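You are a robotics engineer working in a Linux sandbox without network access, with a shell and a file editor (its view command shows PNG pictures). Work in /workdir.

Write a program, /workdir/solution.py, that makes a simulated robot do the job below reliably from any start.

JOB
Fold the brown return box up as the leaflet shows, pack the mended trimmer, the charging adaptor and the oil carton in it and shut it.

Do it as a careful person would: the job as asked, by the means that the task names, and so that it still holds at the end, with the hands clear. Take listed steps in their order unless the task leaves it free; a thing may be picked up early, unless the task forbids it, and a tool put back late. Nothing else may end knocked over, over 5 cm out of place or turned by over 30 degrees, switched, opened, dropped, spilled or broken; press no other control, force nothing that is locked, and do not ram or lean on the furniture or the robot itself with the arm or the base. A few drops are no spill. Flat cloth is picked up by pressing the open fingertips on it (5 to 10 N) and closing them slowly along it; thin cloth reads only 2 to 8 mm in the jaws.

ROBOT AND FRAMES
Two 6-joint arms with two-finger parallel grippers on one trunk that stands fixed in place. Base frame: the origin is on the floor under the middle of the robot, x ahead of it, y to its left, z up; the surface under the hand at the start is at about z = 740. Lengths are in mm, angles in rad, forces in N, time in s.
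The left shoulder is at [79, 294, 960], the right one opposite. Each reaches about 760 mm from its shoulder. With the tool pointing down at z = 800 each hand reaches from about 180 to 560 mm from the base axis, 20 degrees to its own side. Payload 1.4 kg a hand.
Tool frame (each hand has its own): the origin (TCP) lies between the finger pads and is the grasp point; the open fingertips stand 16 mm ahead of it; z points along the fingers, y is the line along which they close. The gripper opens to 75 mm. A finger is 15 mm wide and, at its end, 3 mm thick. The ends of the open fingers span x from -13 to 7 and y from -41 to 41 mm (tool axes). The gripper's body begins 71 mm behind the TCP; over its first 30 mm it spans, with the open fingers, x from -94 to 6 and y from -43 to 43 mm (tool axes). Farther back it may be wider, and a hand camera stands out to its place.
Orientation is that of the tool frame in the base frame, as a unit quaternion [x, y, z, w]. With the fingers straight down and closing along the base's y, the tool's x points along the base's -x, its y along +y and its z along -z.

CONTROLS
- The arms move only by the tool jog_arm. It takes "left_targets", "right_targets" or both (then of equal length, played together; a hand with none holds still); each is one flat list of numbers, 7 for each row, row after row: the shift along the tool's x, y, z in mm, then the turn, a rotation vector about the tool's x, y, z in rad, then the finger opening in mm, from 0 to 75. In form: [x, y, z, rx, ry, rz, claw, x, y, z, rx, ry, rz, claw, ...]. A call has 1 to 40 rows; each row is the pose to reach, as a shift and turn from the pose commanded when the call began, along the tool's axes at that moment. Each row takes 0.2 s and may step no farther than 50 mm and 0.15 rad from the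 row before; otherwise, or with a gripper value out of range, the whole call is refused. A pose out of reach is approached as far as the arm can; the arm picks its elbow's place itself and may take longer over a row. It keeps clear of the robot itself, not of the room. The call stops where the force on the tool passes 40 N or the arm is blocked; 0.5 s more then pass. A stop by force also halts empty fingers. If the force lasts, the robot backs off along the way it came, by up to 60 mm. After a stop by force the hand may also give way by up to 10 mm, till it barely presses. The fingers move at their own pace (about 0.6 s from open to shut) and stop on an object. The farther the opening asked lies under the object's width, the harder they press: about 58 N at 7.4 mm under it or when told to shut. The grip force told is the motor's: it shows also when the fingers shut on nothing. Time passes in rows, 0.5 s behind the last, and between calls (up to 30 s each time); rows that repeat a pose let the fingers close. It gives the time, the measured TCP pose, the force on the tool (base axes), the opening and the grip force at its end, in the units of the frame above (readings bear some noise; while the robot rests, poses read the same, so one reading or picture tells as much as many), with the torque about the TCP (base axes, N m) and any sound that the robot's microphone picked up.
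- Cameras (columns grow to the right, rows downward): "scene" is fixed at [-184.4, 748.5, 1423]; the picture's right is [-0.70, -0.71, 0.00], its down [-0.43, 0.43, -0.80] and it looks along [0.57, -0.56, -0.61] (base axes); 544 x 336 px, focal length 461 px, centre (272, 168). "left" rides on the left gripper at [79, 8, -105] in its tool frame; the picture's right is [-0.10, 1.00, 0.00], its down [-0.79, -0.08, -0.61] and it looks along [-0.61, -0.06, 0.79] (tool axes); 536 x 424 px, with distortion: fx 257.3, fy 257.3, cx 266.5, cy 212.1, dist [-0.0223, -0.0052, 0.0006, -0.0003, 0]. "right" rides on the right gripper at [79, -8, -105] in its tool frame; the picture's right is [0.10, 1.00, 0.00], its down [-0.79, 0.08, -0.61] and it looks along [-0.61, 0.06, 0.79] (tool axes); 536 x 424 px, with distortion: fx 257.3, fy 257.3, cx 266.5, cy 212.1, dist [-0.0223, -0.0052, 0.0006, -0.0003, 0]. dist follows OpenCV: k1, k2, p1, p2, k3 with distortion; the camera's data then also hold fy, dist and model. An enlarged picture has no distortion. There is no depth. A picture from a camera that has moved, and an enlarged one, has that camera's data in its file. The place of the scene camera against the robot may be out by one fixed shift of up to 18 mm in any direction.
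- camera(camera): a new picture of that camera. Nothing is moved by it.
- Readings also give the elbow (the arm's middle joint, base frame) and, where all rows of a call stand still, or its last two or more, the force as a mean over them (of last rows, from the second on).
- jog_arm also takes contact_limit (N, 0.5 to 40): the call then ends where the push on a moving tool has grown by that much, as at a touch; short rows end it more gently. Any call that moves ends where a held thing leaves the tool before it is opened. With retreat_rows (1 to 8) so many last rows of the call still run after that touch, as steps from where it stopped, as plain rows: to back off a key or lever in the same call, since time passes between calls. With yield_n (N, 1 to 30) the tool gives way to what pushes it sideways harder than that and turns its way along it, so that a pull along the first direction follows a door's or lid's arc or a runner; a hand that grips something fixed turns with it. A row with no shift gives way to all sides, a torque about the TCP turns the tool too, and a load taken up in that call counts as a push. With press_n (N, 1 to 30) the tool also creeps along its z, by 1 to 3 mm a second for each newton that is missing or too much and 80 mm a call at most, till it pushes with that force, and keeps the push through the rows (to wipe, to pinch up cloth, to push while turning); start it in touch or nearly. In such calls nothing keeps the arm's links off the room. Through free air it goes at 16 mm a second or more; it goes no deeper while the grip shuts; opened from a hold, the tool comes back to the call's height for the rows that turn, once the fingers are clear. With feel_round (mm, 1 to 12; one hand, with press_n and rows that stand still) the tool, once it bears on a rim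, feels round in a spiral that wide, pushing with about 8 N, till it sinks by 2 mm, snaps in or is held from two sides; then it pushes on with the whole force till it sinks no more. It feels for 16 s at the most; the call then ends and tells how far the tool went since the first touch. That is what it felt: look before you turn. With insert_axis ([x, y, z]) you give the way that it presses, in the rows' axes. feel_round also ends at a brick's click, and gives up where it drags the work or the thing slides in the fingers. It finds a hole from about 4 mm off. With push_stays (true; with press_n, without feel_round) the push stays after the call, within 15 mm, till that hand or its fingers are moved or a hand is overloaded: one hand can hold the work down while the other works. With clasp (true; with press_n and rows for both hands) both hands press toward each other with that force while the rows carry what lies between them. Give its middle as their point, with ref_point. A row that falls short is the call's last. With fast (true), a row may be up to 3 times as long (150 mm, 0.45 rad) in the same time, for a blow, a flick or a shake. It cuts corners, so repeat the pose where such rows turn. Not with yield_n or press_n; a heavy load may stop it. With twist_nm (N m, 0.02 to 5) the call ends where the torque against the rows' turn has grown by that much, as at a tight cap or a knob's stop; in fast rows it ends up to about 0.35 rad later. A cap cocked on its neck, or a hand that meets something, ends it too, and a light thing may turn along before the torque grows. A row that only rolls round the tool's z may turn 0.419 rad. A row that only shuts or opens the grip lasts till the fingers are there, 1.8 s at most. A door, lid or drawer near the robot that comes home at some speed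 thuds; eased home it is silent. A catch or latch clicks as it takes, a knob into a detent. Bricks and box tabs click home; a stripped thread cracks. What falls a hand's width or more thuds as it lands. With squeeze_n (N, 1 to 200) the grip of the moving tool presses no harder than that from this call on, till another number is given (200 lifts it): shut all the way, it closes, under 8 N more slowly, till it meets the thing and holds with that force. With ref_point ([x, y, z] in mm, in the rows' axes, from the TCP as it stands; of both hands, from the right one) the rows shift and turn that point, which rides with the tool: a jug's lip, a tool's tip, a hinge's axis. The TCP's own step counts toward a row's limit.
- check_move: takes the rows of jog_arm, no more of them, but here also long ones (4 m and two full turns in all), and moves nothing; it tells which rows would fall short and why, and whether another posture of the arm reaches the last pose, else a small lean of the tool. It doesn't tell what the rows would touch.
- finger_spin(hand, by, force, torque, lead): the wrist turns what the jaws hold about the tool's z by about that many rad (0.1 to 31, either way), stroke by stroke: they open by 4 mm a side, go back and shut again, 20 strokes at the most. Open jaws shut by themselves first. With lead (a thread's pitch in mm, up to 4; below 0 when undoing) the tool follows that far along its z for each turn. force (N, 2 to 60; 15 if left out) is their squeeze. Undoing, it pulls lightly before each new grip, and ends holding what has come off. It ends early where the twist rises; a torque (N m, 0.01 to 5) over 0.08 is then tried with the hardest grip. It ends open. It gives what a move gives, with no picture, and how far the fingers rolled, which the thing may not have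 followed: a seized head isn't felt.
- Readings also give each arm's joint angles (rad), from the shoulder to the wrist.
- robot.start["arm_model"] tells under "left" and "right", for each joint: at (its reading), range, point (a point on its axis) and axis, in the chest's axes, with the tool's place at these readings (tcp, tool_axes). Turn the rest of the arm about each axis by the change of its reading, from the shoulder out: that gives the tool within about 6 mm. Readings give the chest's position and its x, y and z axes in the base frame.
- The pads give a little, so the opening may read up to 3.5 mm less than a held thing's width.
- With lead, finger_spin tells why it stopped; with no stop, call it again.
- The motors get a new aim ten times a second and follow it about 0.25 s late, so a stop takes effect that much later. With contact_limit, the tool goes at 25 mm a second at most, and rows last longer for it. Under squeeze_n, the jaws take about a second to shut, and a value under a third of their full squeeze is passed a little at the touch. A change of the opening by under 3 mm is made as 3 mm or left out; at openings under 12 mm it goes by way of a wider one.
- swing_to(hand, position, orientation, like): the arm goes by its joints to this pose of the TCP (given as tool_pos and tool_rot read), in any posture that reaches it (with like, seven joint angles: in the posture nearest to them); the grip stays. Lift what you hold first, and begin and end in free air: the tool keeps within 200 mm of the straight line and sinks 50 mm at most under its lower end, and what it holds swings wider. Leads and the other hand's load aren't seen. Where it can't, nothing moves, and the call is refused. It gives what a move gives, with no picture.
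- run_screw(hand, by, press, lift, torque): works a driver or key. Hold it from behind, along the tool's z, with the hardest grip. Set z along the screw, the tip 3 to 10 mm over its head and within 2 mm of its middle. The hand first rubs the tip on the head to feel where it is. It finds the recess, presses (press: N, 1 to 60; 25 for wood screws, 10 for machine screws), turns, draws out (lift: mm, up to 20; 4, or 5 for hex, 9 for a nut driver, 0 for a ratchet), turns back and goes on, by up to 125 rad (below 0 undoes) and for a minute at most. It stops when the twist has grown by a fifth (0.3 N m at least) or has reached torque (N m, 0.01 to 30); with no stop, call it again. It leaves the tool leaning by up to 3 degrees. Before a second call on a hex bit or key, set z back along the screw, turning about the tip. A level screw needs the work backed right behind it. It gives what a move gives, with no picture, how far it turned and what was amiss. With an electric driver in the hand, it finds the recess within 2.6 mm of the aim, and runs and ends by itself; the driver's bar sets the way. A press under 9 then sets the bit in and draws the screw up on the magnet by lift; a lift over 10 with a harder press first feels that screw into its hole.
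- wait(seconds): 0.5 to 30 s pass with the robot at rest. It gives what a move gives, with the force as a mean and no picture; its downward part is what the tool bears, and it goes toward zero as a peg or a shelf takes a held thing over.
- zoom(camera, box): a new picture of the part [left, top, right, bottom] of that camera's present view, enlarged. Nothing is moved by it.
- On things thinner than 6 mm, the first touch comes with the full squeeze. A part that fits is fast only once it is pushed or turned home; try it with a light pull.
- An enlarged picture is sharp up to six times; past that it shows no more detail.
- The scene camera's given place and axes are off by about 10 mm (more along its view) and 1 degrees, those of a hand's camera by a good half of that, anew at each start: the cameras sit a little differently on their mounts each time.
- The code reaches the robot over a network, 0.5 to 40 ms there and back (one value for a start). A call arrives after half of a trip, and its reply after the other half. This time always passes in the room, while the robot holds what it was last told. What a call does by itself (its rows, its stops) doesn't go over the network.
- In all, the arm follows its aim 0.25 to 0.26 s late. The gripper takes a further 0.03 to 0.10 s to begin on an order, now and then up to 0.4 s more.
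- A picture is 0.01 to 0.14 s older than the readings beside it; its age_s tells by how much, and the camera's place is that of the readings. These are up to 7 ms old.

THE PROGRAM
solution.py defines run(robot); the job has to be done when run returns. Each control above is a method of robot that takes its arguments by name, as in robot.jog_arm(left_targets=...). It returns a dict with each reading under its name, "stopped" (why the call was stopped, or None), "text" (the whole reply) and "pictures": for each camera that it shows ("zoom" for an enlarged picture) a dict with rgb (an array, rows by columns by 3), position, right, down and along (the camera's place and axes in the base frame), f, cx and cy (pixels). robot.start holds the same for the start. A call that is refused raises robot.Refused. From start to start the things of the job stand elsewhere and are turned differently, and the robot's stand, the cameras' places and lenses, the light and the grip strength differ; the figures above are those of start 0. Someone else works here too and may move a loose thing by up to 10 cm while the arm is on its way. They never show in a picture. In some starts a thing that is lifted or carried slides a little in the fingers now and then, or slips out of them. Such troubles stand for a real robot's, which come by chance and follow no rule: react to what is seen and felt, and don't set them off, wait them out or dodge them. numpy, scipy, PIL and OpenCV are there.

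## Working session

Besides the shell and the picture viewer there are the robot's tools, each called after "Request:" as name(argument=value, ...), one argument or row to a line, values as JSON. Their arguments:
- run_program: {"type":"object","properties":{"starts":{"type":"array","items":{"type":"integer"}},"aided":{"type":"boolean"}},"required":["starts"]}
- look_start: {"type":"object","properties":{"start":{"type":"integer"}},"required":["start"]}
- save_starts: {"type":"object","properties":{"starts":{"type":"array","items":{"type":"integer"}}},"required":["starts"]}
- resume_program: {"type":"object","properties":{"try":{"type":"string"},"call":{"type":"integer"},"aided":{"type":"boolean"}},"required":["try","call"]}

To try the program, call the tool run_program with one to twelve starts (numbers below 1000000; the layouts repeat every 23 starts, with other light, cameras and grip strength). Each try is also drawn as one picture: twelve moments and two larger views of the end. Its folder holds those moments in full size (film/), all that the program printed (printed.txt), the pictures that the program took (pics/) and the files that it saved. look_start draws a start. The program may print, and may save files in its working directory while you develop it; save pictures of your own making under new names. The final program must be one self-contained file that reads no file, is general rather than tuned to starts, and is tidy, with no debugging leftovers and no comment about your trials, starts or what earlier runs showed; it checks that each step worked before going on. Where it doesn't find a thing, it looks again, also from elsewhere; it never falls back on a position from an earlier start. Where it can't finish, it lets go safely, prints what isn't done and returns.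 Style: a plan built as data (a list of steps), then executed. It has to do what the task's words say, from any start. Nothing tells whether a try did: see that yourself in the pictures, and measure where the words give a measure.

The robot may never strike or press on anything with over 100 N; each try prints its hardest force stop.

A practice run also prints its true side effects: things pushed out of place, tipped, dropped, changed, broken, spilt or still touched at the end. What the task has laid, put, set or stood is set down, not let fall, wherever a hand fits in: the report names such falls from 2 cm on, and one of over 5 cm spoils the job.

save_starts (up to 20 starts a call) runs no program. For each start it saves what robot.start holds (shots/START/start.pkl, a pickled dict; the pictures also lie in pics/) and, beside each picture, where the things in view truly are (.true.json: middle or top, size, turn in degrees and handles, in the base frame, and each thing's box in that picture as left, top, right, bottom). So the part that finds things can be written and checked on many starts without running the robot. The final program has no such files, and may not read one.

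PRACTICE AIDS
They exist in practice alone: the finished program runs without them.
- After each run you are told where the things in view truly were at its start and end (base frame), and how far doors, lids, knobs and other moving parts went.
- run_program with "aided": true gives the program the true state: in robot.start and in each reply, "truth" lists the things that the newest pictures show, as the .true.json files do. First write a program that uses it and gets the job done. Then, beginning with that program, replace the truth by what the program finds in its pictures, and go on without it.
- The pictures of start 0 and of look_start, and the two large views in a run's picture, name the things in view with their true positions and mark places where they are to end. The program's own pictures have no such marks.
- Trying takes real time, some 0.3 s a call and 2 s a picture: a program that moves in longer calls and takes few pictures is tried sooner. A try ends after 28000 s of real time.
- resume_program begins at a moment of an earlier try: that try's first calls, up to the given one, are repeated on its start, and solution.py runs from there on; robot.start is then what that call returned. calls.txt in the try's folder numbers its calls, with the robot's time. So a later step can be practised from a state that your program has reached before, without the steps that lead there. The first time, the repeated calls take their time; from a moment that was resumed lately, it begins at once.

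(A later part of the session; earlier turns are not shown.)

```bash
cd /workdir; cat src/g_lid.py src/h_run.py dv/debug.py; cat tl.py dry.py
```

```text
SECTION('The lid')
LID=('lid','flap','near wing','far wing')
PUSH=[(12,0),(22,5),(38,10),(56,14),(74,17),(87,22),(86,34),(85,46),(87,57)]
def lid_pose(back,lid): return panel_poses({'back':back,'lid':lid})['lid']
def wing_way(grip,total,width=0.):
    """The jaws on a wing, with the lid raised by this angle."""
    su,side,v,last=grip; lean=min(total,last); L=lid_pose(total*.62,total*.38)
    R=frame(EV*sin(lean)-UP*cos(lean)+su*.14*EU*cos(total-lean),side*unit(EU+su*.14*L[:3,2])); return Way(pose(xf(L,[su*93.5,v,23]),R),width)
def push_way(grip,back,lid,off=0.):
    """The shut fingers behind the lid's far edge."""
    u,yaw,first,tilt=grip; total=back+lid; lean=np.interp(total,(70,130),(first,34)); R=rx(-lean)@rz(yaw)@DOWN@ry(-tilt)
    corner=xf(lid_pose(back,lid),[u,301,-CARD/2]); depth=min(np.interp(total,(100,146),(45,96)),corner[2]-6)
    face=rx(max(total,99-lean)); at=WEDGE[(WEDGE[:4]@R.T@face@UP).argmax()]
    return Way(placed(corner-face@(EV*depth+UP*off),R,at),0.,None,at)
def corner_way(grip,lean,width):
    """The front fingertip on the lid, which stands ajar, and the rear one behind the back wall."""
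    u,yaw,_,tilt=grip; return astride((u,1 if yaw==0 else -1,tilt),xf(lid_pose(90,57),[u,204.6,-CARD/2])[1:],-lean,width,-1)
def fork_way(grip,ajar,flap):
    """The front fingertip on the flap's face, the rear one over the lid."""
    P=panel_poses({'back':90,'lid':90-ajar,'flap':flap})['flap']; return astride(grip,xf(P,[0,329,-CARD/2])[1:],max(52-ajar,30),38.,-1)
def press_way(grip,ajar,lean=24,width=62):
    """The rear fingertip on the lid, near its front edge."""
    return astride(grip,xf(lid_pose(90,90-ajar),[0,275,-CARD/2])[1:],lean,width)
def rim_holds(cell):
    """Options for holding the box by its front rim, clear of the lid as that comes over."""
    points=np.concatenate([xf(cell.box(),card_points({**cell.angles,'back':88,'lid':lid},HEM+('near','far'))) for lid in (35,45,55,62)]); options=[]
    for hand,u,side,lean,tilt in product(HANDS,(-30,-55,0),(1,-1),(34,27,20),(0,12,-12,24,-24)):
        way=astride((u,side,tilt),(-83,55),lean).pushing(np.array([0,4.,-15]))
        options.append(Option(hand,[way,way.raised(60)],abs(tilt)*.2+abs(lean-27)*.3+abs(u+30)*.05,(u,side,tilt,lean)))
    return [rating.option for rating in cell.ranked(options,points,30)]
def plan_lid(cell):
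    lifts,pushes,forks=[],[],[]; back,lid=max(cell.angles['back'],17),cell.angles['lid']; skip=LID[1:]+HEM+tuple(ITEMS)
    for hand,su,side,v,last in product(HANDS,(1,-1),(1,-1),(235,220),(48,40,32)):
        grip=(su,side,v,last); first=wing_way(grip,0,40)
        lifts.append(Option(hand,[first,wing_way(grip,last),wing_way(grip,last+20),first.raised(60)],(48-last)*.5+(235-v)*.1,grip))
    if cell.angles['back']>10: lifts=cell.parked()
    lift=cell.choose(lifts,rim_holds(cell),skip,skip); hand,other=lift.work.hand,lift.helper.hand
    for u,yaw,first,tilt in product((0,30,-30),(0,180),(48,42,36),(0,12,-12,24,-24)):
        grip=(u,yaw,first,tilt); start=push_way(grip,back,lid,25)
        pushes.append(Option(hand,[corner_way(grip,40,75),start.moved(25*EV).raised(110),start.moved(25*EV),push_way(grip,56,14),push_way(grip,86,20)],(48-first)*.5+abs(u)*.1+abs(tilt)*.3,grip))
    for grip in product((0,25,-25),(1,-1),(0,12,-12,24,-24)):
        forks.append(Option(other,[fork_way(grip,33,40).raised(20),fork_way(grip,22,104),fork_way(grip,12,101),press_way(grip,0).pushing(-12*UP)],abs(grip[0])*.15+abs(grip[2])*.3,grip))
    ratings=cell.ranked(pushes,cell.obstacles(LID+('back',)),20); corners=[r.option._replace(ways=r.option.ways[:1],cost=r.option.cost+max(4-r.room,0)) for r in ratings]
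    return [lift,cell.choose(corners,forks,NAMES+list(ITEMS),NAMES+list(ITEMS))]
def hold_rim(cell,option):
    """Presses the shut fingertips on the front rim. Returns where they stand."""
    hand,hold=option.hand,option.ways[0]; cell.go(hand,hold.raised(30),rest=2,squeeze_n=50); free=hold.raised(0).moved(cell.settle(hand,hold.raised(8),axes=(1,1,0)))
    cell.move(hand,free,free.pushing(-8*UP),free.pushing(hold.force),step=6,rest=1); return free
def lift_lid(cell,hand,grip):
    """Swings the lid up by a wing, so that it stays off the table."""
    cell.locate(hand); first=wing_way(grip,0,40); first=first.moved(cell.settle(hand,first.raised(45))); top=grip[-1]+20
    cell.move(hand,first,step=12,rest=1); cell.move(hand,first.opened(0),rest=6,squeeze_n=14)
    if not .8<cell.width(hand)<8: raise Trouble('the wing is not in the fingers')
    ways=[wing_way(grip,total).pushing(rx(total)@UP*np.interp(total,(0,15,90),(0,1,2.2))) for total in np.arange(5,top+1,5)]
    cell.angles['back']=17; last=wing_way(grip,22,40)
    if not (cell.move(hand,*ways,step=15,rest=10) and cell.move(hand,*[way.raised(0) for way in ways[:3:-1]],step=15,rest=1)): raise Trouble('the wing slips from the fingers')
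    cell.move(hand,last,rest=3); cell.go(hand,Way(last.T@pose([0,0,-60]),75),step=15,rest=1); cell.locate(hand,{'back':(0,40),'lid':(-8,14)})
    if cell.angles['back']<9: raise Trouble('the lid does not stay up')
def push_lid(cell,hand,grip):
    """Pushes the lid over till it stands ajar, and backs the back wall."""
    back,lid=cell.angles['back'],cell.angles['lid']; start=push_way(grip,back,lid).moved(50*EV)
    cell.travel({hand:start.raised(110)}); cell.go(hand,start,start.moved(-35*EV),step=20,squeeze_n=50)
    push=cell.follow(hand,[push_way(grip,*folds) for folds in PUSH if sum(folds)>back+lid+3],most=8,within=6,step=12)
    cell.follow(hand,[corner_way(grip,28,0),corner_way(grip,28,75),corner_way(grip,40,75)],push*.5,most=4,within=3,step=12); cell.angles.update(back=89,lid=57)
def tuck(cell,hand,grip,hold):
    """Guides the flap in behind the front wall and presses the lid down."""
    above=fork_way(grip,33,40).raised(20); flap=cell.angles['flap']; cell.move(hand,hold,step=15)
    cell.go(hand,hold.raised(8),hold.moved([0,-70,10]),above.moved(-95*EV),above,rest=1); cell.look(hand,{'lid':(30,80)})
    if cell.angles['lid']<45: raise Trouble('the lid does not come over')
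    push=cell.follow(hand,[fork_way(grip,33,flap-20)],most=4,within=3,step=12)
    push=cell.follow(hand,[fork_way(grip,*folds) for folds in ((29,flap),(26,90),(22,108),(17,108),(12,104))],push,most=8,within=3,step=8,squeeze_n=40)
    cell.follow(hand,[press_way(grip,11,32,42),press_way(grip,10)],push*.5,most=8,within=4,step=12)
    cell.follow(hand,[press_way(grip,5).pushing(-5*UP),press_way(grip,-.5).pushing(-6*UP)],most=10,within=1.5,step=6)
def shut_lid(cell):
    """Shuts the lid with its wings and its flap inside the box."""
    lift,shut=arrange(cell,plan_lid,-6) if cell.angles['back']<=10 else plan_lid(cell); hand,other=lift.work.hand,lift.helper.hand; corner,fork=shut.work.grip,shut.helper.grip
    cell.travel({hand:lift.work.ways[-1],other:lift.helper.ways[1].opened(75)}); cell.locate(other); hold=hold_rim(cell,lift.helper)
    if cell.angles['back']<=10: lift_lid(cell,hand,lift.work.grip)
    push_lid(cell,hand,corner); away=corner_way(corner,40,75); free=press_way(fork,0)
    try: tuck(cell,other,fork,hold)
    finally:
        cell.move(hand,away.moved(20*EV),away.moved([0,60,60])); now=Way(inv(cell.box())@cell.true(other),cell.opening[other])
        cell.move(other,now,now.moved([0,-10,20]),step=6); cell.move(other,free.moved([0,-130,90]).opened(75),rest=1); cell.wait(3)
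        cell.angles.update(back=88,lid=90); cell.locate(other,{'lid':(10,100),'back':(30,94)})
    if cell.angles['back']+cell.angles['lid']<174: raise Trouble('the lid does not stay shut')
SECTION('The job')
Step=namedtuple('Step','words action arguments')
PLAN=[Step('find the blank and the things to pack',survey,()),
    Step('fold both sides up',fold_sides,()),
    *[Step('turn the %s in'%ear,fold_ear,(ear,)) for ear in ('far back ear','near back ear','far front ear','near front ear')],
    Step('crease the inner wall',crease_inner_wall,()),
    Step('fold the front wall up and over the ears',lock_front_wall,()),
    *[Step('fold the %s up'%wing,fold_up,(wing,84,92,168)) for wing in ('far wing','near wing')],
    Step('fold the flap up',fold_up,('flap',52)),
    *[Step('pack the %s'%name,pack,(name,)) for name in ('oil carton','trimmer','adaptor')],
    Step('shut the lid',shut_lid,())]
def stand_clear(cell):
    """Lets go and takes both hands away from the box."""
    for hand in HANDS:
        if cell.true(hand)[2,3]<TABLE+110: cell.back_off(hand)
    attempt(cell.travel,{hand:Way(inv(cell.box())@PARK[hand][0],75) for hand in HANDS})
def perform(cell,step,tries=4):
    """Does a step, going on from the box's present state after any trouble. False if it cannot be done."""
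    for _ in range(tries):
        try:
            step.action(cell,*step.arguments); return True
        except (Trouble,cell.robot.Refused) as trouble:
            print('Trouble while trying to %s: %s.'%(step.words,trouble)); stand_clear(cell); attempt(cell.locate,'left')
    return False
def run(robot):
    cell=Cell(robot); left=list(PLAN)
    while left and perform(cell,left[0]): left.pop(0)
    stand_clear(cell); print('Not done: %s.'%'; '.join(step.words for step in left) if left else 'The box is packed and shut.')
import pickle,threading,os,_thread,sys,time,traceback
_LOG=open('log.txt','w',buffering=1); _print=print; _REC=open('looks.pkl','wb')
def print(*a,**k): _print(*a,file=_LOG,**k)
np.set_printoptions(precision=0,suppress=True,linewidth=200)
def watchdog(sec):
    def bark(): print('WATCHDOG'); _thread.interrupt_main()
    for t in (threading.Timer(sec,bark),threading.Timer(sec+20,lambda:os._exit(1))): t.daemon=True; t.start()
SHORT={'left side':'near','right side':'far','left front ear':'near front ear','right front ear':'far front ear','left back ear':'near back ear','right back ear':'far back ear',
       'front wall':'front','wall top':'top','inner wall':'inner','back wall':'back','lid':'lid','lid flap':'flap','left lid wing':'near wing','right lid wing':'far wing'}
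TN={'trimmer':'mended trimmer','adaptor':'charging adaptor','oil carton':'oil carton'}
def abbr(k): return ''.join(w[0] for w in k.split()) if ' ' in k else k
def caller(*skip):
    f=sys._getframe(2)
    while f.f_code.co_name in ('play','move','go','look','locate','measure','<lambda>','view','spot')+skip: f=f.f_back
    return f.f_code.co_name
HELP=True; TRACE=(); FIRST=0; LAST=99; LIMIT=3000
class Tap:
    def __init__(s,robot,cell): s.r,s.c,s.start,s.Refused=robot,cell,robot.start,robot.Refused; s.pics=0
    def __getattr__(s,k): return getattr(s.r,k)
    def camera(s,**k):
        r=s.r.camera(**k); s.pics+=1; s.c.truth(r); return r
class Dev(Cell):
    def __init__(s,robot): s.T={}; s.seen={}; s.told={}; s.known={}; Cell.__init__(s,Tap(robot,s))
    def state(s): return {**{k:v for k,v in s.__dict__.items() if k not in('robot','views','tracker','reply')},'tracker':s.tracker.__dict__,'reply':{k:v for k,v in s.reply.items() if k not in('pictures','truth','text','arm_model')}}
    def truth(s,r):
        s.seen={}
        if 'truth' not in r: return
        t=r['truth']; t=t['things'] if isinstance(t,dict) else t; T={x['name'].replace('brown return box','').strip():x for x in t}; s.T.update(T); s.now=T
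        s.seen={SHORT.get(k,k):x['now'] for k,x in T.items() if 'now' in x}; s.known.update(s.seen)
    def changed(s,least=2.5):
        new={k:a for k,a in s.seen.items() if abs(a-s.told.get(k,0))>least}; s.told.update(new); return ' '.join(f'{abbr(k)}={a:.0f}' for k,a in new.items())
    def peek(s,note='',cam='scene'): s.robot.camera(camera=cam); print('   peek',note,s.changed(1.5))
    def sight(s,*a,**k):
        r=Cell.sight(s,*a,**k); s.fits.append('%d/%.2f'%(r[1].good,r[1].share)); return r
    def look(s,hand,folds=None,far=False):
        before=copy.deepcopy(s.state()); s.fits=[]; ok=Cell.look(s,hand,folds,far); who=caller(); out=''
        pickle.dump(dict(state=before,hand=hand,folds=folds,far=far,pic=s.robot.pics,seen=s.seen,known=dict(s.known),box=s.T.get(''),who=who),_REC); _REC.flush()
        if not ok: out+=' FAILED'
        elif s.seen:
            b=s.T['']; e=place_of(s.box())-[*b['centre'][:2],b['yaw']]; e[2]=(e[2]+90)%180-90
            if np.hypot(*e[:2])>12 or abs(e[2])>3: out+=' BOXERR %s'%e
        for n in (folds or ()) if ok else ():
            out+=' %s %.0f'%(abbr(n),s.angles[n])
            if n in s.seen:
                e=s.angles[n]-s.seen[n]; s.told[n]=s.seen[n]; out+='(%.0f)'%s.seen[n] if abs(e)>1.5 else ''
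                if abs(e)>5:
                    out+='BAD'
                    if HELP: s.angles[n]=s.seen[n]
        off=' '.join('%s!%.0f/%.0f'%(abbr(n),s.angles[n],a) for n,a in s.seen.items() if abs(a-s.angles[n])>7 and abs(a-s.told.get(n,0))>2.5); s.changed()
        if out or off or len(s.fits)>2: print('  #%d %s %s%s %s'%(s.robot.pics,who,hand[0],out,off),*(s.fits if len(s.fits)>2 or not ok else ()))
        return ok
    def spot(s,view,camera,name):
        T,q=Cell.spot(s,view,camera,name); who=caller()
        if who not in('survey','<genexpr>'):
            pickle.dump(dict(state=s.state(),item=name,camera=camera,pic=s.robot.pics,true=s.T.get(TN[name]),who=who),_REC); _REC.flush(); t=s.T.get(TN[name]); e=''
            if t and T is not None: e=place_of(inv(on_table(*t['centre'][:2],t['yaw']))@T); e[2]=(e[2]+90)%180-90
            print('  #%d %s spot %.2f'%(s.robot.pics,who,q),e,'' if not t else 'z%.0f'%(t['centre'][2]-TABLE))
        return T,q
    def play(s,goals,**k):
        ok=Cell.play(s,goals,**k); bad=[l[:90] for l in s.reply['text'].split('\n') if 'heard' in l or 'reach' in l or 'short' in l]
        if not ok or bad: print('  STOP' if not ok else '  NOTE',caller(),'t%.0f'%s.reply['time'],(s.reply['stopped'] or '')[:75],*bad)
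        who=caller('follow','settle')
        if who in TRACE:
            h=next(iter(goals)); s.robot.camera(camera=h); print('    >',who,h[0],xf(inv(s.box())@s.true(h),TIP),'F',s.box()[:3,:3].T@s.reply[h+'_contact_force'],'w%.0f'%s.width(h),s.changed(1.5))
        return ok
    def mark(s,name):
        s.wait(.5); pickle.dump(s.state(),open(f'state_{name}.pkl','wb')); return s.reply['time']
_slide,_arrange,_aside,_take=slide,arrange,set_aside,take
def slide(c,goal): a=place_of(c.box()); _slide(c,goal); print('  slid',a,'>',place_of(goal),place_of(c.box()))
def set_aside(c,n): print('  aside',n); _aside(c,n)
def take(c,n,ch): r=_take(c,n,ch); print('  take',r,'w%.1f'%c.width(ch.work.hand)); return r
def brief(g): return ','.join('%.0f'%x if np.ndim(x)==0 else '(%s)'%brief(x) for x in g if np.ndim(x)<2) if g is not None else '-'
def arrange(c,*a,**k):
    r=_arrange(c,*a,**k); print('  plan',place_of(c.box()),*['%s[%s|%s]%.0f'%(x.work.hand[0],brief(x.work.grip),brief(x.helper.grip),x.spare) for x in r]); return r
def run(robot):
    watchdog(LIMIT); c=Dev(robot); t0=time.time()
    if 'STATE' in globals():
        d=pickle.loads(STATE); c.tracker.__dict__.update(d.pop('tracker')); d.pop('reply'); c.__dict__.update(d)
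    try:
        for i,step in enumerate(PLAN):
            if i<FIRST or i>LAST: continue
            print('MARK %d %.1f %s [%.0fs]'%(i,c.mark(i),step.words,time.time()-t0))
            if not perform(c,step): print('GAVE UP'); break
            if i==0: print('  edge',c.table_edge,'foot',c.leaflet[[0,-16],:2].ravel(),*[(n[0],place_of(T)) for n,T in c.items.items()],list(c.mounts))
        print('MARK %d %.1f end [%.0fs]'%(min(LAST+1,len(PLAN)),c.mark(min(LAST+1,len(PLAN))),time.time()-t0)); stand_clear(c)
    except Exception: print(traceback.format_exc()[-900:])
"""offline replay of recorded looks"""
import os,sys,pickle,time,glob
os.environ['OMP_NUM_THREADS']=os.environ['OPENBLAS_NUM_THREADS']='1'
SECTION=lambda s:None
for f in sorted(os.listdir('src')):
    if f.endswith('.py'): exec(compile(open('src/'+f).read(),'src/'+f,'exec'))
from vt import load
from PIL import Image
np.set_printoptions(precision=1,suppress=True,linewidth=200)
def records(d):
    f=open(d+'/looks.pkl','rb'); out=[]; pics=[p[:-4] for p in sorted(glob.glob(d+'/pics/*.png'),key=lambda p:int(os.path.basename(p).split('_')[0])) if not os.path.basename(p).startswith('000')]
    while True:
        try: r=pickle.load(f)
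        except EOFError: return out
        r['file']=pics[r['pic']-1]; r['dir']=d; out.append(r)
def cell_of(r):
    c=Cell.__new__(Cell); d=copy.deepcopy(r['state']); c.tracker=Tracker(); c.tracker.__dict__.update(d.pop('tracker')); c.__dict__.update(d); c.views={}; pic=load(r['file'])
    class R:
        def camera(m,camera): return {'pictures':{camera:pic}}
    c.robot=R(); c.pic=pic; return c
def draw(c,hand,angles=None,sc=1):
    v=c.views[hand]; im=np.clip(c.pic['rgb']*150./np.percentile(v.light,85),0,255).astype(np.uint8); im=cv2.resize(im,None,fx=sc,fy=sc,interpolation=cv2.INTER_CUBIC)
    cs,_=cv2.findContours(cv2.resize(v.mask,None,fx=sc,fy=sc),cv2.RETR_LIST,cv2.CHAIN_APPROX_NONE); cv2.drawContours(im,cs,-1,(80,80,255),1)
    C=inv(c.box())@c.camera(hand); e=Edges(angles or c.angles,C[:3,3]); rows,n,found,st,size=e.match(v,C,2.5); p=v.project(xf(inv(C),e.points[rows])); off=np.linalg.norm(found-p,axis=1)
    for a,s,o,oc in zip(p,st,off,e.on_card[rows]): cv2.circle(im,tuple(np.round((a+.5)*sc-.5).astype(int)),1,(0,255,255) if s>0 and o<1.4 else (255,0,255) if oc else (255,0,0),-1)
    return im
def sheet(tiles,cols=3):
    while len(tiles)%cols: tiles.append(tiles[0]*0)
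    Image.fromarray(np.vstack([np.hstack(tiles[i:i+cols]) for i in range(0,len(tiles),cols)])).save('tmp/i.png')
if __name__=='__main__':
    tiles=[]
    for a in sys.argv[1:]:
        run,ps=a.split(':'); R={r['pic']:r for r in records(glob.glob('runs/'+run.replace('_','_start'))[0]) if 'hand' in r}
        for p in ps.split(','):
            r=R[int(p.strip('t'))]; c=cell_of(r); ok=c.look(r['hand'],r['folds'],r['far']); im=draw(c,r['hand'],{**c.angles,**r['known']} if 't' in p else None)
            cv2.putText(im,'%s #%s %s '%(run,p,ok)+' '.join('%s %.0f(%.0f)'%(n,c.angles[n],r['known'].get(n,0)) for n in r['folds'] or ()),(4,14),0,.5,(255,255,0)); tiles.append(im)
    sheet(tiles)
"""dry.py STARTS: plans the whole job on a mock robot"""
import os,sys,pickle,time,io,contextlib,traceback
os.environ['OMP_NUM_THREADS']=os.environ['OPENBLAS_NUM_THREADS']='1'
SECTION=lambda s:None
for f in sorted(os.listdir('src')):
    if f.endswith('.py'): exec(compile(open('src/'+f).read(),'src/'+f,'exec'))
from vt import truth,trueB
np.set_printoptions(precision=0,suppress=True,linewidth=200)
TN={'trimmer':'mended trimmer','adaptor':'charging adaptor','oil carton':'oil carton'}
ENV=pickle.load(open('tmp/env.pkl','rb')); V='-v' in sys.argv
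def callers():
    f=sys._getframe(1); out=[]
    while f: out.append(f); f=f.f_back
    return out
def within(name): return next((f for f in callers() if f.f_code.co_name==name),None)
class Mock:
    Refused=KeyboardInterrupt
    def __init__(m,s): m.start=pickle.load(open(f'shots/{s}/start.pkl','rb')); m.r=dict(m.start,stopped=None,text=''); m.n=m.rows=0
    def T(m,h): return pose(m.r[h+'_tool_pos'],Rotation.from_quat(m.r[h+'_tool_rot']).as_matrix())
    def jog_arm(m,**k):
        m.n+=1; T0={h:m.T(h) for h in HANDS}; T=dict(T0); w={h:m.r[h+'_width'] for h in HANDS}; rows={h:np.reshape(k[h+'_targets'],(-1,7)) for h in HANDS if h+'_targets' in k}; worst=[99]*4
        for h,r in rows.items():
            d=np.diff(np.r_[np.zeros((1,7)),r],axis=0); assert len(r)<=40 and np.linalg.norm(d[:,:3],axis=1).max()<50
        for i in range(len(list(rows.values())[0])):
            m.rows+=1
            for h in rows: r=rows[h][i]; T[h]=T0[h]@untwist(np.r_[r[:3],np.degrees(r[3:6])]); w[h]=r[6]
            arms={h:posture(h,T[h]) for h in HANDS}; caps={h:capsules(arms[h],T[h],w[h]) for h in HANDS}
            worst=np.minimum(worst,[arm_gap(*caps.values()),min(trunk_gap(caps[h]) for h in rows),min(min(joint_room(arms[h]),arms[h].reach) for h in rows),min(point_gap(np.r_[caps[h],hand_bulk(T[h],w[h])],m.leaflet) for h in rows)])
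        if (worst<[3,2,0,3]).any(): print('  !%s'%'<'.join(f.f_code.co_name for f in callers()[2:6] if f.f_code.co_name not in('move','play')),worst,end='')
        m.r=dict(m.r,text='click, click' if within('lock_front_wall') and within('lock_front_wall').f_locals.get('force')==29 else '')
        for h in HANDS:
            if h in rows:
                if w[h]<1 and (f:=within('carry')): w[h]=ITEMS[f.f_locals['name']].size[1]
                elif w[h]<1 and within('lift_lid'): w[h]=2.6
                elif w[h]==3: w[h]=9
                elif within('roll_up') and (k.get('squeeze_n') in(10,11,12) or k.get('swivel')): w[h]=50
            m.r[h+'_tool_pos']=T[h][:3,3]; m.r[h+'_tool_rot']=Rotation.from_matrix(T[h][:3,:3]).as_quat(); m.r[h+'_width']=w[h]
        return m.r
    def wait(m,**k): return m.r
class Dry(Cell):
    looks=0
    def view(c,h): c.looks+=1; c.views[h]=None
    def lag(c,h,way): return np.zeros(3)
    def spot(c,v,cam,name): return c.items[name],1.
    def look(c,h,folds=None,far=False):
        c.looks+=1; c.views[h]=None; a=c.angles
        for n in folds or ():
            if within('roll_up'): a[n]+=19
            elif f:=within('press_over'): a[n]=79 if n in('far','near') else 92
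            elif ' ear' in n and 'wide' in within('fold_ear').f_locals: a[n]=86
            elif n=='inner' and folds[n]==(0,120): a[n]=91
        return True
def survey(c):
    c.tracker.set_box(trueB(S),1,1); T=truth(S); c.__dict__.update(ENV[S]); c.items={n:on_table(*T[t]['centre'][:2],T[t]['yaw']) for n,t in TN.items()}; c.robot.leaflet=c.leaflet
    c.table[:]=(TABLE_X>c.table_edge)[:,None]&(TABLE_Y>-450)
    c.travel({hand:Way(inv(c.box())@pose([410,side*170,1010],DOWN@ry(-24)),75) for hand,side in zip(HANDS,(1,-1))})
PLAN[0]=PLAN[0]._replace(action=survey); _slide,_arrange,_aside=slide,arrange,set_aside
def slide(c,goal): print(' >%s'%place_of(goal),end=''); _slide(c,goal)
def set_aside(c,n): print(' aside:'+n[0],end=''); _aside(c,n); print(place_of(c.items[n]),end='')
def arrange(c,*a,**k):
    r=_arrange(c,*a,**k); print(' '+'+'.join(x.work.hand[0]+'%.0f/%.0f'%(x.spare,x.work.cost+x.helper.cost) for x in r),end='')
    if V: print([[g for g in o.grip or () if np.ndim(g)<2] for x in r for o in x[:2]],end='')
    return r
def one(s):
    global S; S=s; out=io.StringIO(); t=time.time()
    with contextlib.redirect_stdout(out):
        m=Mock(s); m.leaflet=ENV[s]['leaflet']; c=Dry(m); print(s,'edge %d'%ENV[s]['table_edge'],place_of(trueB(s)),end='')
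        for step in PLAN:
            w=step.words.split(); print('' if step.action is survey else ' |'+(''.join(x[0] for x in w[2:5]) if w[0] in('turn','fold') else w[2][:3]),end='')
            try: step.action(c,*step.arguments)
            except Trouble as e: print(' TROUBLE',e,end=''); break
            except Exception: print(traceback.format_exc()[-700:]); break
        print('  calls %d rows %d looks %d cpu %.0f'%(m.n,m.rows,c.looks,time.time()-t))
if __name__=='__main__':
    from multiprocessing import Pool
    with Pool(2) as P:
        for o in P.imap(one,[int(a) for a in sys.argv[1:] if a[0]!='-'] or sorted(ENV)): print(o,end='',flush=True)
```

```bash
cd /workdir; ls runs | tail -50 | tr '\n' ' '; echo; ls dev; cat runs/065_start13/log.txt | cut -c1-200
```

```text
030_start9 031_start9 032_start13 033_start13 034_start13 035_start13 036_start13 037_start13 038_start13 039_start13 040_start13 041_start13 042_start13 043_start13 044_start13 045_start13 046_start13 047_start13 048_start13 049_start13 050_start13 051_start13 052_start13 053_start13 054_start13 055_start13 056_start13 057_start13 058_start13 059_start13 060_start13 061_start13 062_start13 063_start13 064_start0 064_start10 064_start11 064_start12 064_start14 064_start15 064_start16 064_start19 064_start2 064_start20 064_start7 064_start8 065_start0 065_start13 065_start19 065_start8 
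_state.py
_x.py
acts.py
base0.py
cell.py
debug.py
e1.py
e10.py
e11.py
e12.py
e13.py
e14.py
e15.py
e16.py
e17.py
e18.py
e19.py
e2.py
e20.py
e21.py
e22.py
e23.py
e24.py
e25.py
e26.py
e27.py
e28.py
e29.py
e3.py
e30.py
e31.py
e32.py
e33.py
e34.py
e4.py
e5.py
e6.py
e7.py
e8.py
e9.py
fitcol.py
kin.py
lid.py
prim.py
rig.py
rig2.py
see.py
track.py
MARK 0 1.1 find the blank and the things to pack [1s]
  #1 survey l BOXERR [13.  9.  6.] 
  edge 240.0 foot [630. -55. 700. 365.] ('t', array([ 378., -175.,    9.])) ('a', array([ 474., -297.,    2.])) ('o', array([ 599., -204.,  174.])) ['left', 'right']
MARK 1 13.6 fold both sides up [23s]
  plan [413.  77.  -3.] l[60,-1,0,44|-]6
  #7 __init__ l far 2(0) 
  #9 roll_up l far 19 
  #11 roll_up l far 31(34) 
  #13 roll_up l far 72 
  #14 land l  61/0.53 69/0.56 51/0.49
  #15 press_over l far 80  85/0.71 85/0.72 84/0.71 120/0.76
  plan [413.  76.  -3.] l[60,-1,0,35|-]10
  #16 __init__ l near -0 
  #18 roll_up l near 6 
  #20 roll_up l near 19 
  #22 roll_up l near 29 
  #24 roll_up l near 39 
  #25 land l  120/0.74 120/0.74 120/0.74
  #26 roll_up l near 65(63)  114/0.70 51/0.38 54/0.41 190/0.67
  #27 land l  125/0.74 124/0.74 125/0.74
  #28 press_over l near 75  120/0.68 77/0.50 77/0.52 191/0.68
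  #29 land l  114/0.56 115/0.59 115/0.58
  #30 press_over l near 93(78)BAD  106/0.57 102/0.73 104/0.74 78/0.61
MARK 2 310.4 turn the far back ear in [495s]
  plan [402.  80.  -3.] l[-1,12,0,8|(0,-115),-60,0]24
  #32 fold_ear l BOXERR [16. -2.  2.] fbe -2(-0) far 88(78)BAD  20/0.48 34/0.83 34/0.83 52/0.84
  #33 fold_ear l fbe 86(88) far 75  105/0.74 114/0.86 174/0.86
MARK 3 343.4 turn the near back ear in [542s]
  plan [415.  72.  -3.] l[1,12,0,10|(0,-115),-60,0]25
  #35 fold_ear l nbe -2(0) near 81(78) 
  #36 fold_ear l nbe 87(85) near 79  115/0.63 121/0.65 120/0.64 158/0.76
MARK 4 372.8 turn the far front ear in [581s]
  plan [412.  74.  -3.] r[-1,-34,0,12|(-40,115),60,0]25
  #38 fold_ear r ffe -2 far 81(75)BAD 
  #39 fold_ear r ffe 88 far 81(80) 
MARK 5 405.4 turn the near front ear in [624s]
  plan [412.  77.  -3.] r[1,-34,0,9|(0,190),-60,0]24
  #41 fold_ear r nfe -1 near 86(78)BAD 
  #42 fold_ear r nfe 86 near 80(78)  133/0.71 132/0.70 132/0.70 206/0.71
MARK 6 438.5 crease the inner wall [673s]
  plan [412.  76.  -4.] l[-20,-1,12,44|-]3
  #43 __init__ l inner 4(-0)  106/0.72 75/0.66 76/0.70 148/0.84
  #45 roll_up l inner 16  99/0.74 67/0.66 70/0.68 155/0.92
  plan [414.  74.  -3.] r[-20|(0,25),0,20]16
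  #47 crease_inner_wall r inner 15 
  #48 crease_inner_wall r inner 78(76) 
MARK 7 520.0 fold the front wall up and over the ears [776s]
  #49 slide l  221/0.73 222/0.74 222/0.74
  #51 slide l  187/0.69 185/0.69 186/0.69
  #52 slide l  214/0.71 211/0.72 210/0.72
  #53 slide l  216/0.73 201/0.71 200/0.71
  #54 slide l  215/0.72 212/0.72 212/0.72
  #55 slide l  213/0.73 209/0.72 209/0.72
  #56 slide l  221/0.74 219/0.73 219/0.73
  slid [413.  76.  -3.] > [412. 135.   0.] [410. 131.  -3.]
  plan [410. 131.  -3.] r[-55,1,34|(0,60),0,0]10 r[-55,1,34|80,60,0]4
  #57 lock_front_wall l front 0 inner 76 top 0  144/0.73 142/0.72 142/0.72 222/0.78
  STOP follow t597 stopped in row 2 (right hand): the arm was blocked (hand on something outsi
Trouble while trying to fold the front wall up and over the ears: the right hand is blocked.
  plan [408. 152.  -6.] r[-55,1,34|(0,60),0,0]2 r[-55,1,34|80,90,0]8
  #60 lock_front_wall l front 4 inner 76 top -0  130/0.64 129/0.64 129/0.64 205/0.71
  STOP follow t625 stopped in row 4 (right hand): the force on the tool passed its limit at 40
Trouble while trying to fold the front wall up and over the ears: the right hand is blocked.
  STOP back_off t630  right hand out of reach, approached as far as the arm can: row 1 (row 1: the arm would mee
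  plan [407. 150.  -6.] r[-55,1,34|(0,25),0,0]-2 r[-55,1,34|80,90,0]8
  #63 lock_front_wall l front 1 inner 76 top 2 
  #64 lock_front_wall r  137/0.74 138/0.75 137/0.74
  STOP follow t666 stopped in row 2 (right hand): the arm was blocked (hand on something outsi
Trouble while trying to fold the front wall up and over the ears: the right hand is blocked.
  plan [410. 169.  -9.] r[-55,1,24|(0,60),0,0]6 r[-55,1,24|80,60,0]3
  #66 lock_front_wall l front 10 inner 76 top 0  139/0.66 137/0.66 138/0.66 210/0.72
  STOP follow t695 stopped in row 3 (right hand): the force on the tool passed its limit at 41
Trouble while trying to fold the front wall up and over the ears: the right hand is blocked.
GAVE UP
MARK 15 706.5 end [1038s]
```

```bash
cd /workdir; for s in 8 19 0; do echo == $s; sed -n '/MARK 6/,$p' runs/065_start$s/log.txt | cut -c1-180 | head -30; grep MARK runs/065_start$s/log.txt | awk '{printf "%s:%s%s ",$2,$3,$NF}'; echo; done
```

```text
== 8
MARK 6 507.3 crease the inner wall [769s]
  plan [411. 130.  -3.] l[-20,-1,12,44|-]3
  #51 __init__ l inner 1  65/0.74 98/0.84 146/0.95
  #53 roll_up l inner 14 
  plan [406. 124.  -3.] r[0|(0,25),0,20]24
  #55 crease_inner_wall r inner 14 
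  #56 crease_inner_wall r inner 82(80)  132/0.69 131/0.69 131/0.69 203/0.79
MARK 7 589.6 fold the front wall up and over the ears [886s]
  plan [411. 126.  -3.] r[-55,1,34|(0,60),0,0]10 r[-55,1,34|80,60,0]0
  #57 lock_front_wall l front 0 inner 79 top 2 
  STOP follow t603 stopped in row 3 (right hand): the force on the tool passed its limit at 40
Trouble while trying to fold the front wall up and over the ears: the right hand is blocked.
  plan [410. 130.  -3.] r[-55,1,34|(0,60),0,0]10 r[-55,1,34|80,60,0]4
  #60 lock_front_wall l front 1 inner 80 top 0 
  STOP follow t628 stopped in row 3 (right hand): the force on the tool passed its limit at 43
Trouble while trying to fold the front wall up and over the ears: the right hand is blocked.
  plan [409. 129.  -3.] r[-55,1,34|(0,60),0,0]10 r[-55,1,34|80,60,0]4
  #63 lock_front_wall l front 0 inner 80 top 0 
  STOP follow t654 stopped in row 2 (right hand): the force on the tool passed its limit at 42
Trouble while trying to fold the front wall up and over the ears: the right hand is blocked.
  plan [409. 129.  -3.] r[-55,1,34|(0,60),0,0]10 r[-55,1,34|80,60,0]4
  #66 lock_front_wall l front 0 inner 80 top 0  133/0.73 134/0.73 134/0.74 203/0.79
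  STOP follow t680 stopped in row 3 (right hand): the force on the tool passed its limit at 44
Trouble while trying to fold the front wall up and over the ears: the right hand is blocked.
GAVE UP
MARK 15 691.9 end [1009s]
0:1.1[1s] 1:9.5[17s] 2:380.3[591s] 3:411.8[635s] 4:440.3[677s] 5:475.6[726s] 6:507.3[769s] 7:589.6[886s] 15:691.9[1009s] 
== 19
MARK 6 930.0 crease the inner wall [1388s]
  plan [412. 133.  13.] l[-20,-1,12,44|-]1
  #111 __init__ l BOXERR [ 11. -12.  -2.] inner -3(0)  78/0.73 84/0.75 95/0.72 108/0.52
  STOP land t945  left hand out of reach, approached as far as the arm can: row 1 (row 1: the arm can't take
  STOP land t946  left hand out of reach, approached as far as the arm can: row 1 (row 1: the arm can't take
  STOP land t947  left hand out of reach, approached as far as the arm can: row 2 (row 2: the arm can't take
  STOP land t948  left hand out of reach, approached as far as the arm can: row 1 (row 1: the arm can't take
  #112 land l BOXERR [12.  5. -4.] 
Trouble while trying to crease the inner wall: the box has moved.
  STOP back_off t951  left hand out of reach, approached as far as the arm can: row 1 (row 1: the arm can't take
  #113 attempt l BOXERR [ 8.  9. -4.] 
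  plan [412. 133.  13.] l[-20,-1,12,44|-]1
  #114 __init__ l BOXERR [ 11. -11.  -2.] inner -3(0)  79/0.73 86/0.75 99/0.69 106/0.48
  STOP land t968  left hand out of reach, approached as far as the arm can: row 1 (row 1: the arm can't take
  STOP land t969  left hand out of reach, approached as far as the arm can: row 1 (row 1: joint 4 at its end
  #115 land l BOXERR [10.  5. -4.] 
Trouble while trying to crease the inner wall: the box has moved.
  STOP back_off t973  left hand out of reach, approached as far as the arm can: row 1 (row 1: joint 4 at its end
  #116 attempt l BOXERR [ 8.  9. -4.] 
  plan [412. 133.  13.] l[-20,-1,12,44|-]1
  #117 __init__ l BOXERR [12.  7. -4.] inner 0  69/0.70 84/0.75 98/0.73 112/0.81
  #118 land l BOXERR [10.  6. -4.] 
  #119 roll_up l BOXERR [15.  9. -4.] inner 14(16)  70/0.70 28/0.43 79/0.73 111/0.82
  plan [419. 132.  13.] r[0|(0,25),-90,20]25
  #120 crease_inner_wall l BOXERR [12. 11. -4.] 
  #121 crease_inner_wall r BOXERR [11. 11. -4.] inner 16 
  #122 crease_inner_wall r BOXERR [12.  9. -4.] inner 81(77)  116/0.74 115/0.74 114/0.74 164/0.80
MARK 7 1072.6 fold the front wall up and over the ears [1569s]
  plan [416. 133.  13.] r[-55,1,24|(0,60),30,0]11 r[-55,1,24|80,60,0]3
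  #123 lock_front_wall l BOXERR [ 9.  9. -4.] front -0 inner 90(77)BAD top -1(1)  135/0.67 137/0.68 137/0.68 159/0.69
0:1.1[1s] 1:13.5[25s] 2:408.4[633s] 3:442.2[681s] 4:570.0[860s] 5:895.1[1339s] 6:930.0[1388s] 7:1072.6[1569s] 15:1448.0[2084s] 
== 0
MARK 6 538.0 crease the inner wall [833s]
  plan [407. 193.  -5.] l[-20,-1,12,44|-]3
  #57 __init__ l BOXERR [-11. -18.   5.] inner -2(-0)  71/0.66 97/0.77 140/0.85
  #58 land l BOXERR [-11. -15.   4.] 
  #59 roll_up l BOXERR [-10. -14.   4.] inner 14 
  plan [401. 185.  -4.] r[0|(0,45),-90,0]25
  #60 crease_inner_wall l BOXERR [ -6. -10.   4.] 
  #61 crease_inner_wall r BOXERR [-8. -8.  3.] inner 14(16)  80/0.68 66/0.64 42/0.26 128/0.81
  #62 crease_inner_wall r BOXERR [ -7. -10.   4.] inner 78(76)  132/0.66 136/0.67 136/0.67 199/0.76
MARK 7 622.1 fold the front wall up and over the ears [947s]
  plan [404. 190.  -5.] r[-55,1,34|(0,60),0,0]2 r[-55,1,34|80,60,0]10
  #63 lock_front_wall l BOXERR [ -6. -11.   4.] front 1 inner 75 top 2  121/0.67 123/0.68 125/0.68 205/0.74
  #64 lock_front_wall r BOXERR [-6. -8.  4.] 
  STOP follow t640  right hand out of reach, approached as far as the arm can: row 1 (row 1: the arm would mee
Trouble while trying to fold the front wall up and over the ears: the right hand is blocked.
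  STOP back_off t644  right hand out of reach, approached as far as the arm can: row 1 (row 1: the arm would mee
  #65 attempt l BOXERR [-5. -7.  4.] 
  plan [404. 212.  -7.] r[-55,1,24|(0,60),0,0]6 r[-55,1,24|80,60,0]2
  #66 lock_front_wall l BOXERR [ -7. -12.   3.] front 0 inner 74(76) top 2  122/0.68 117/0.67 118/0.67 198/0.75
  #67 lock_front_wall r BOXERR [-8. -9.  3.] 
  STOP follow t664  right hand out of reach, approached as far as the arm can: row 1 (row 1: the arm would mee
Trouble while trying to fold the front wall up and over the ears: the right hand is blocked.
  #68 attempt l BOXERR [-6. -7.  4.] 
  plan [402. 209.  -7.] r[-55,1,24|(0,60),0,0]6 r[-55,1,24|80,60,0]3
  #69 lock_front_wall l BOXERR [ -7. -11.   4.] front 1 inner 57 top -3  121/0.66 121/0.68 124/0.69 147/0.66
  #70 lock_front_wall r BOXERR [-9. -9.  3.]  174/0.69 172/0.68 172/0.68
  STOP follow t689  right hand out of reach, approached as far as the arm can: row 5 (row 5: the arm would mee
Trouble while trying to fold the front wall up and over the ears: the right hand is blocked.
  #71 attempt l BOXERR [-7. -8.  3.] 
  plan [400. 207.  -8.] r[-55,1,24|(0,60),0,0]3 r[-55,1,24|80,60,0]3
0:1.1[1s] 1:9.2[17s] 2:275.5[452s] 3:362.2[580s] 4:394.4[625s] 5:449.5[705s] 6:538.0[833s] 7:622.1[947s] 15:724.4[1099s] 
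```

```bash
cd /workdir; for r in 039 046 047 048; do echo == $r; ls runs/${r}_start13 | tr '\n' ' '; echo; head -c 1500 runs/${r}_start13/log.txt 2>/dev/null || head -c 1500 runs/${r}_start13/printed.txt; done; grep -l "astride\|stroke" dev/*.py
```

```text
== 039
calls.txt film film.png log.txt pics printed.txt solution.py state_front.pkl state_hem.pkl state_pinched.pkl 
  plan right [0, 90, 10, 0] | ((0, 25), 60, 20) spare 21 1.7s
   > [   0. -205.    7.] lag [-0.  1. -0.] push [-0.  0. -1.] w 0 box 400,120,1 y-1 t0 
   > [   0. -205.    0.] lag [-1.  1. -2.] push [-0.  0. -1.] w 0 
   > [   0. -198.    0.] lag [-0. -3. -0.] push [-0. -0. -1.] w 0 
   > [   0. -194.   13.] lag [-1. -2.  2.] push [-0. -1.  2.] w 0 inner=17 top=2 front=3
   > [   0. -188.   24.] lag [-0. -1. -1.] push [-0. -1.  2.] w 0 inner=22 top=5 front=8
   > [   0. -181.   33.] lag [-1.  3. -0.] push [-1. -1.  3.] w 0 inner=24 top=6 front=10
   > [   0. -172.   39.] lag [-0.  3. -2.] push [-1.  2. -1.] w 0 inner=32 top=11
   > [   0. -162.   43.] lag [-0.  2. -1.] push [-1.  4. -3.] w 0 inner=47 top=13 front=8
   > [   0. -152.   47.] lag [-0. -4.  1.] push [-1.  1. -1.] w 0 inner=72 top=11
   > [   0. -142.   52.] lag [0. 2. 2.] push [-1.  1. -0.] w 0 box 400,121,1 y-1 t0 front=10
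   > [   0. -132.   56.] lag [0. 2. 2.] push [-1.  2.  0.] w 0 inner=80 front=15
   > [   0. -128.   46.] lag [ 0.  1. -2.] push [-1.  2. -0.] w 0 inner=94 front=11
   > [   0. -124.   32.] lag [ 0. -2. -2.] push [-1.  2. -1.] w 0 inner=117 front=3
   > [   0. -119.   21.] lag [ 1. -5. -1.] push [-0.  0. -1.] w 0 inner=141 front=-0 top=9
   > [   0. -116.   13.] lag [-1. -3. -0.] push [-0. -1. -1.] w 0 inner=154
  PEEK  t613 
  SET inner inner=91 top=1
MARK hem 619.8
  plan right [0, 1, 0] | ((0, 45), 60, 0) spare 10 0.9s
   > [   0. -162.    3.] lag [-0. -0. -3.] push [ 0.  0. -1.] w 66 
   > == 046
calls.txt film film.png log.txt pics printed.txt solution.py state_pinched.pkl 
  plan right [-55, 1, 34] | (80, 60, 0) spare 8 0.3s
  plan right [-55, 1, 34] | ((0, 60), 0, 0) spare 9 0.8s
   > [ -55. -122.   31.] lag [1. 3. 0.] push [ 1.  1. -1.] w 75 ffe=86
   > [ -55. -116.   36.] lag [1. 1. 3.] push [ 0.  1. -0.] w 75 
   > [ -55. -108.   42.] lag [0. 1. 2.] push [0. 1. 0.] w 75 front=58
   > [-55. -99.  45.] lag [0. 1. 1.] push [0. 1. 0.] w 60 front=71
   > [-55. -90.  47.] lag [ 1.  3. -0.] push [ 1.  2. -1.] w 46 nfe=88 front=82 ffe=88
   > [-55. -53.  60.] lag [-1.  2. -2.] push [ 1.  3. -2.] w 39 front=84
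   > [-55. -53.  52.] lag [-2. -2. -3.] push [ 1.  4. -4.] w 36 nfe=90 inner=99 front=90 ffe=90
   > [-55. -56.  43.] lag [-2. -3. -5.] push [ 3.  6. -9.] w 34 top=4 inner=105
   > [-55. -60.  36.] lag [-3. -3. -8.] push [  3.   5. -10.] w 29 box 401,128,1 y-2 t0 top=6 inner=111 near=82 far=82
   > [-55. -66.  30.] lag [ -3.  -3. -11.] push [  3.   4. -10.] w 24 top=10 inner=119 near=84 far=84
   > [-55. -74.  27.] lag [ -4.  -3. -13.] push [  3.   3. -10.] w 17 top=16 inner=127 near=86 far=86
   > [-55. -78.  22.] lag [ -5.  -5. -17.] push [  3.   3. -10.] w 17 box 402,128,1 y-2 t0 
   > [-55. -78.  22.] lag [ -5.  -4. -17.] push [  3.   3. -10.] w 14 top=24
    pinch r tip [-50. -75.  39.] F [-6. -4. 17.] w 13.7 g 27
  PEEK  t731 
== 047
calls.txt film film.png log.txt pics printed.txt solution.py state_pinched.pkl state_wall.pkl 
  plan right [-55, 1, 24] | (80, 60, 0) spare 8 0.2s
  plan right [-55, 1, 24] | ((0, 60), 30, 0) spare 7 0.8s
   > [ -55. -122.   31.] lag [ 1.  3. -0.] push [ 0.  1. -1.] w 75 ffe=86
   > [ -55. -116.   36.] lag [-1.  0.  0.] push [ 0.  1. -1.] w 75 
   > [ -55. -108.   42.] lag [0. 1. 2.] push [ 0.  2. -0.] w 75 front=57
   > [-55. -99.  45.] lag [ 0. -0. -0.] push [ 0.  2. -0.] w 60 front=72
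   > [-55. -90.  47.] lag [ 1.  2. -1.] push [ 1.  3. -1.] w 46 nfe=88 front=82 ffe=88
   > [-55. -45.  60.] lag [-1.  2. -2.] push [ 1.  4. -2.] w 46 front=85
   > [-55. -45.  49.] lag [-2. -3. -2.] push [ 1.  4. -4.] w 46 nfe=90 inner=100 front=90 ffe=90
   > [-55. -49.  39.] lag [-2. -3. -5.] push [ 2.  5. -9.] w 42 inner=107 top=4
   > [-55. -54.  30.] lag [-2. -3. -7.] push [  3.   6. -13.] w 35 inner=115 top=8 near=83 far=83
   > [-55. -62.  23.] lag [ -2.  -3. -10.] push [  3.   5. -14.] w 27 top=15 inner=121 near=85 far=85
   > [-55. -71.  19.] lag [ -3.  -3. -11.] push [  3.   4. -14.] w 18 box 402,128,1 y-2 t0 top=30 inner=125 near=87 far=87
    pinch r tip [-52. -77.  29.] F [-4. -6.  9.] w 8.6 g 33
  PEEK  t724 top=53
   > [-55. -78.  20.] lag [-3. -3. -8.] push [  2.   3. -11.] w 11 top=50 inner=122
    loose r tip [-52. -76.  28.] F [-3. -4. 12.] w 11.0 g 8
  PEEK  t728 
MARK pinched 737.9
   > [ 80. -80.  66.] lag [1. 0. 0.] push [ 1. -0. -2.] w 0 top=52
    down 6 l tip [ 78. -77.  56.] F [-1.  0.  5.] w 0.0 g 42
  PEEK  t745 
  PEEK  t745 
     r tip [-52. -75.  24.] == 048
calls.txt film film.png log.txt pics printed.txt solution.py state_farwing.pkl state_flap.pkl state_wings.pkl 
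  plan left [0, 1, 0, 44.0] | None spare 17 0.4s
  SET flap 0.0 
    shut l tip [ -1. 308.   0.] F [ 1.  1. 14.] w 35.9 g 12
  PEEK roll 44 w 0.0 grip 18.2 t789 box 402,133,2 y-2 t0 
  SET flap 0.1 box 402,123,1 y-2 t0 
    shut l tip [ -1. 308.   0.] F [ 0. -0. 15.] w 36.0 g 14
  PEEK roll 44 w 0.0 grip 26.8 t807 box 402,129,1 y-2 t0 
  SET flap 0.1 box 401,116,2 y-2 t0 
    shut l tip [ -2. 308.   0.] F [ 1.  1. 15.] w 36.2 g 11
  PEEK roll 44 w 0.0 grip 20.9 t823 box 401,121,2 y-2 t0 
  SET flap 0.1 box 400,108,1 y-2 t0 
    shut l tip [ -1. 307.   1.] F [ 1. -1. 14.] w 36.8 g 14
  PEEK roll 44 w 0.0 grip 21.9 t840 box 400,114,2 y-2 t0 
  SET flap 0.1 box 400,98,2 y-2 t0 
    shut l tip [ -1. 308.  -0.] F [ 1.  0. 15.] w 34.9 g 10
  PEEK roll 44 w 0.0 grip 9.2 t857 box 401,103,1 y-2 t0 
  SET flap 0.1 box 400,95,1 y-2 t0 
    shut l tip [ -2. 308.   0.] F [ 2.  1. 15.] w 36.4 g 14
  PEEK roll 44 w 0.0 grip 12.2 t873 box 401,101,1 y-1 t0 
  SET flap 0.1 box 400,86,2 y-1 t0 
    shut l tip [ -2. 308.   0.] F [ 3.  1. 14.] w 35.5 g 13
  PEEK roll 44 w 0.0 grip 20.7 t890 box 401,93,1 y-1 t0 
  SET flap 0.1 box 400,80,1 y-1 t0 
    over 132 27 20 l tip [  1. 281.   2.] F [0. 1. 9.] w 18.7 g 0
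  PEEK  t913 box 401,85,2 y-1 t0 
  SET flap 0.2 box 399,82,2 y-1 t0 
MARK flap 923.8
  plan left [225, 1, 0, 44.0] | None spare 17 0.4s
  SET far wing 0.4 
    shut l tip [ 99. 225.  -1.] F [ 2. -1. 16.] w 39.4 g 14
  PEEK roll 44 w 5.9 grip 0.0 t942 box 400,83,2 y-2 t0 fw=5
  SET far windev/_x.py
dev/acts.py
dev/lid.py
```

View /workdir/start0/pics/000_scene.png

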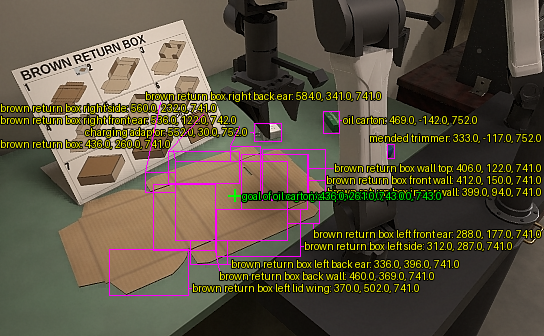

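```bash
cd /workdir; sed -n '/MARK hem/,$p' runs/039_start13/log.txt | cut -c1-160; grep -n "def astride" -A32 runs/039_start13/solution.py | cut -c1-260 | head -50
```

```text
MARK hem 619.8
  plan right [0, 1, 0] | ((0, 45), 60, 0) spare 10 0.9s
   > [   0. -162.    3.] lag [-0. -0. -3.] push [ 0.  0. -1.] w 66 
   > [   0. -136.    3.] lag [1. 4. 1.] push [ 0.  4. -2.] w 66 
   > [   0. -133.   13.] lag [1. 5. 6.] push [-0.  4.  3.] w 66 front=5
   > [   0. -127.   25.] lag [1. 4. 0.] push [-0.  8.  2.] w 67 box 401,124,1 y-2 t0 front=22
   > [   0. -118.   34.] lag [ 1. -4. -9.] push [ 1. 10. -4.] w 66 box 401,126,1 y-2 t0 front=46
   > [   0. -109.   41.] lag [-0. -1. -7.] push [ 1.  8. -7.] w 66 box 401,127,1 y-2 t0 front=55
   > [   0. -100.   45.] lag [-1. -0. -8.] push [ -1.   5. -10.] w 56 front=66
   > [  0. -90.  47.] lag [ -4.  -3. -10.] push [ -0.   5. -10.] w 46 front=81 nfe=87
   > [  0. -53.  60.] lag [ -3.  -9. -14.] push [ -0.   2. -11.] w 38 front=90 ffe=90 nfe=90
   > [  0. -53.  52.] lag [-4. 14. -9.] push [-0.  6. -9.] w 36 inner=103 front=62 ffe=86 nfe=85
   > [  0. -56.  43.] lag [ -3.   8. -16.] push [-0.  6. -9.] w 34 front=68 nfe=89
   > [  0. -60.  36.] lag [ -4. -11. -25.] push [  0.   3. -11.] w 28 inner=92 front=91 ffe=92 nfe=92
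   > [  0. -66.  30.] lag [ -4.  -7. -27.] push [  0.   2. -11.] w 22 front=86 ffe=89 nfe=89
   > [  0. -74.  27.] lag [ -4.  -7. -29.] push [  0.   1. -11.] w 14 inner=96
    pinch r tip [  5. -67.  57.] F [ 2. -0. 20.] w 0.0 g 37
  PEEK  t673 inner=98 front=90
MARK pinched 673.7
    down 8 r tip [  5. -67.  57.] F [-1. -2. 16.] w 0.0 g 37
  PEEK  t676 
  PEEK  t676 
    down 16 r tip [  5. -68.  56.] F [-2. -3. 23.] w 0.0 g 37
  PEEK  t679 inner=100
  PEEK  t679 
    down 24 r tip [  2. -70.  48.] F [ 1.  0. 31.] w 0.0 g 36
  PEEK  t682 
  PEEK  t682 
  PEEK  t687 inner=92 front=51 nfe=85
  PEEK  t687 
MARK front 687.7
```

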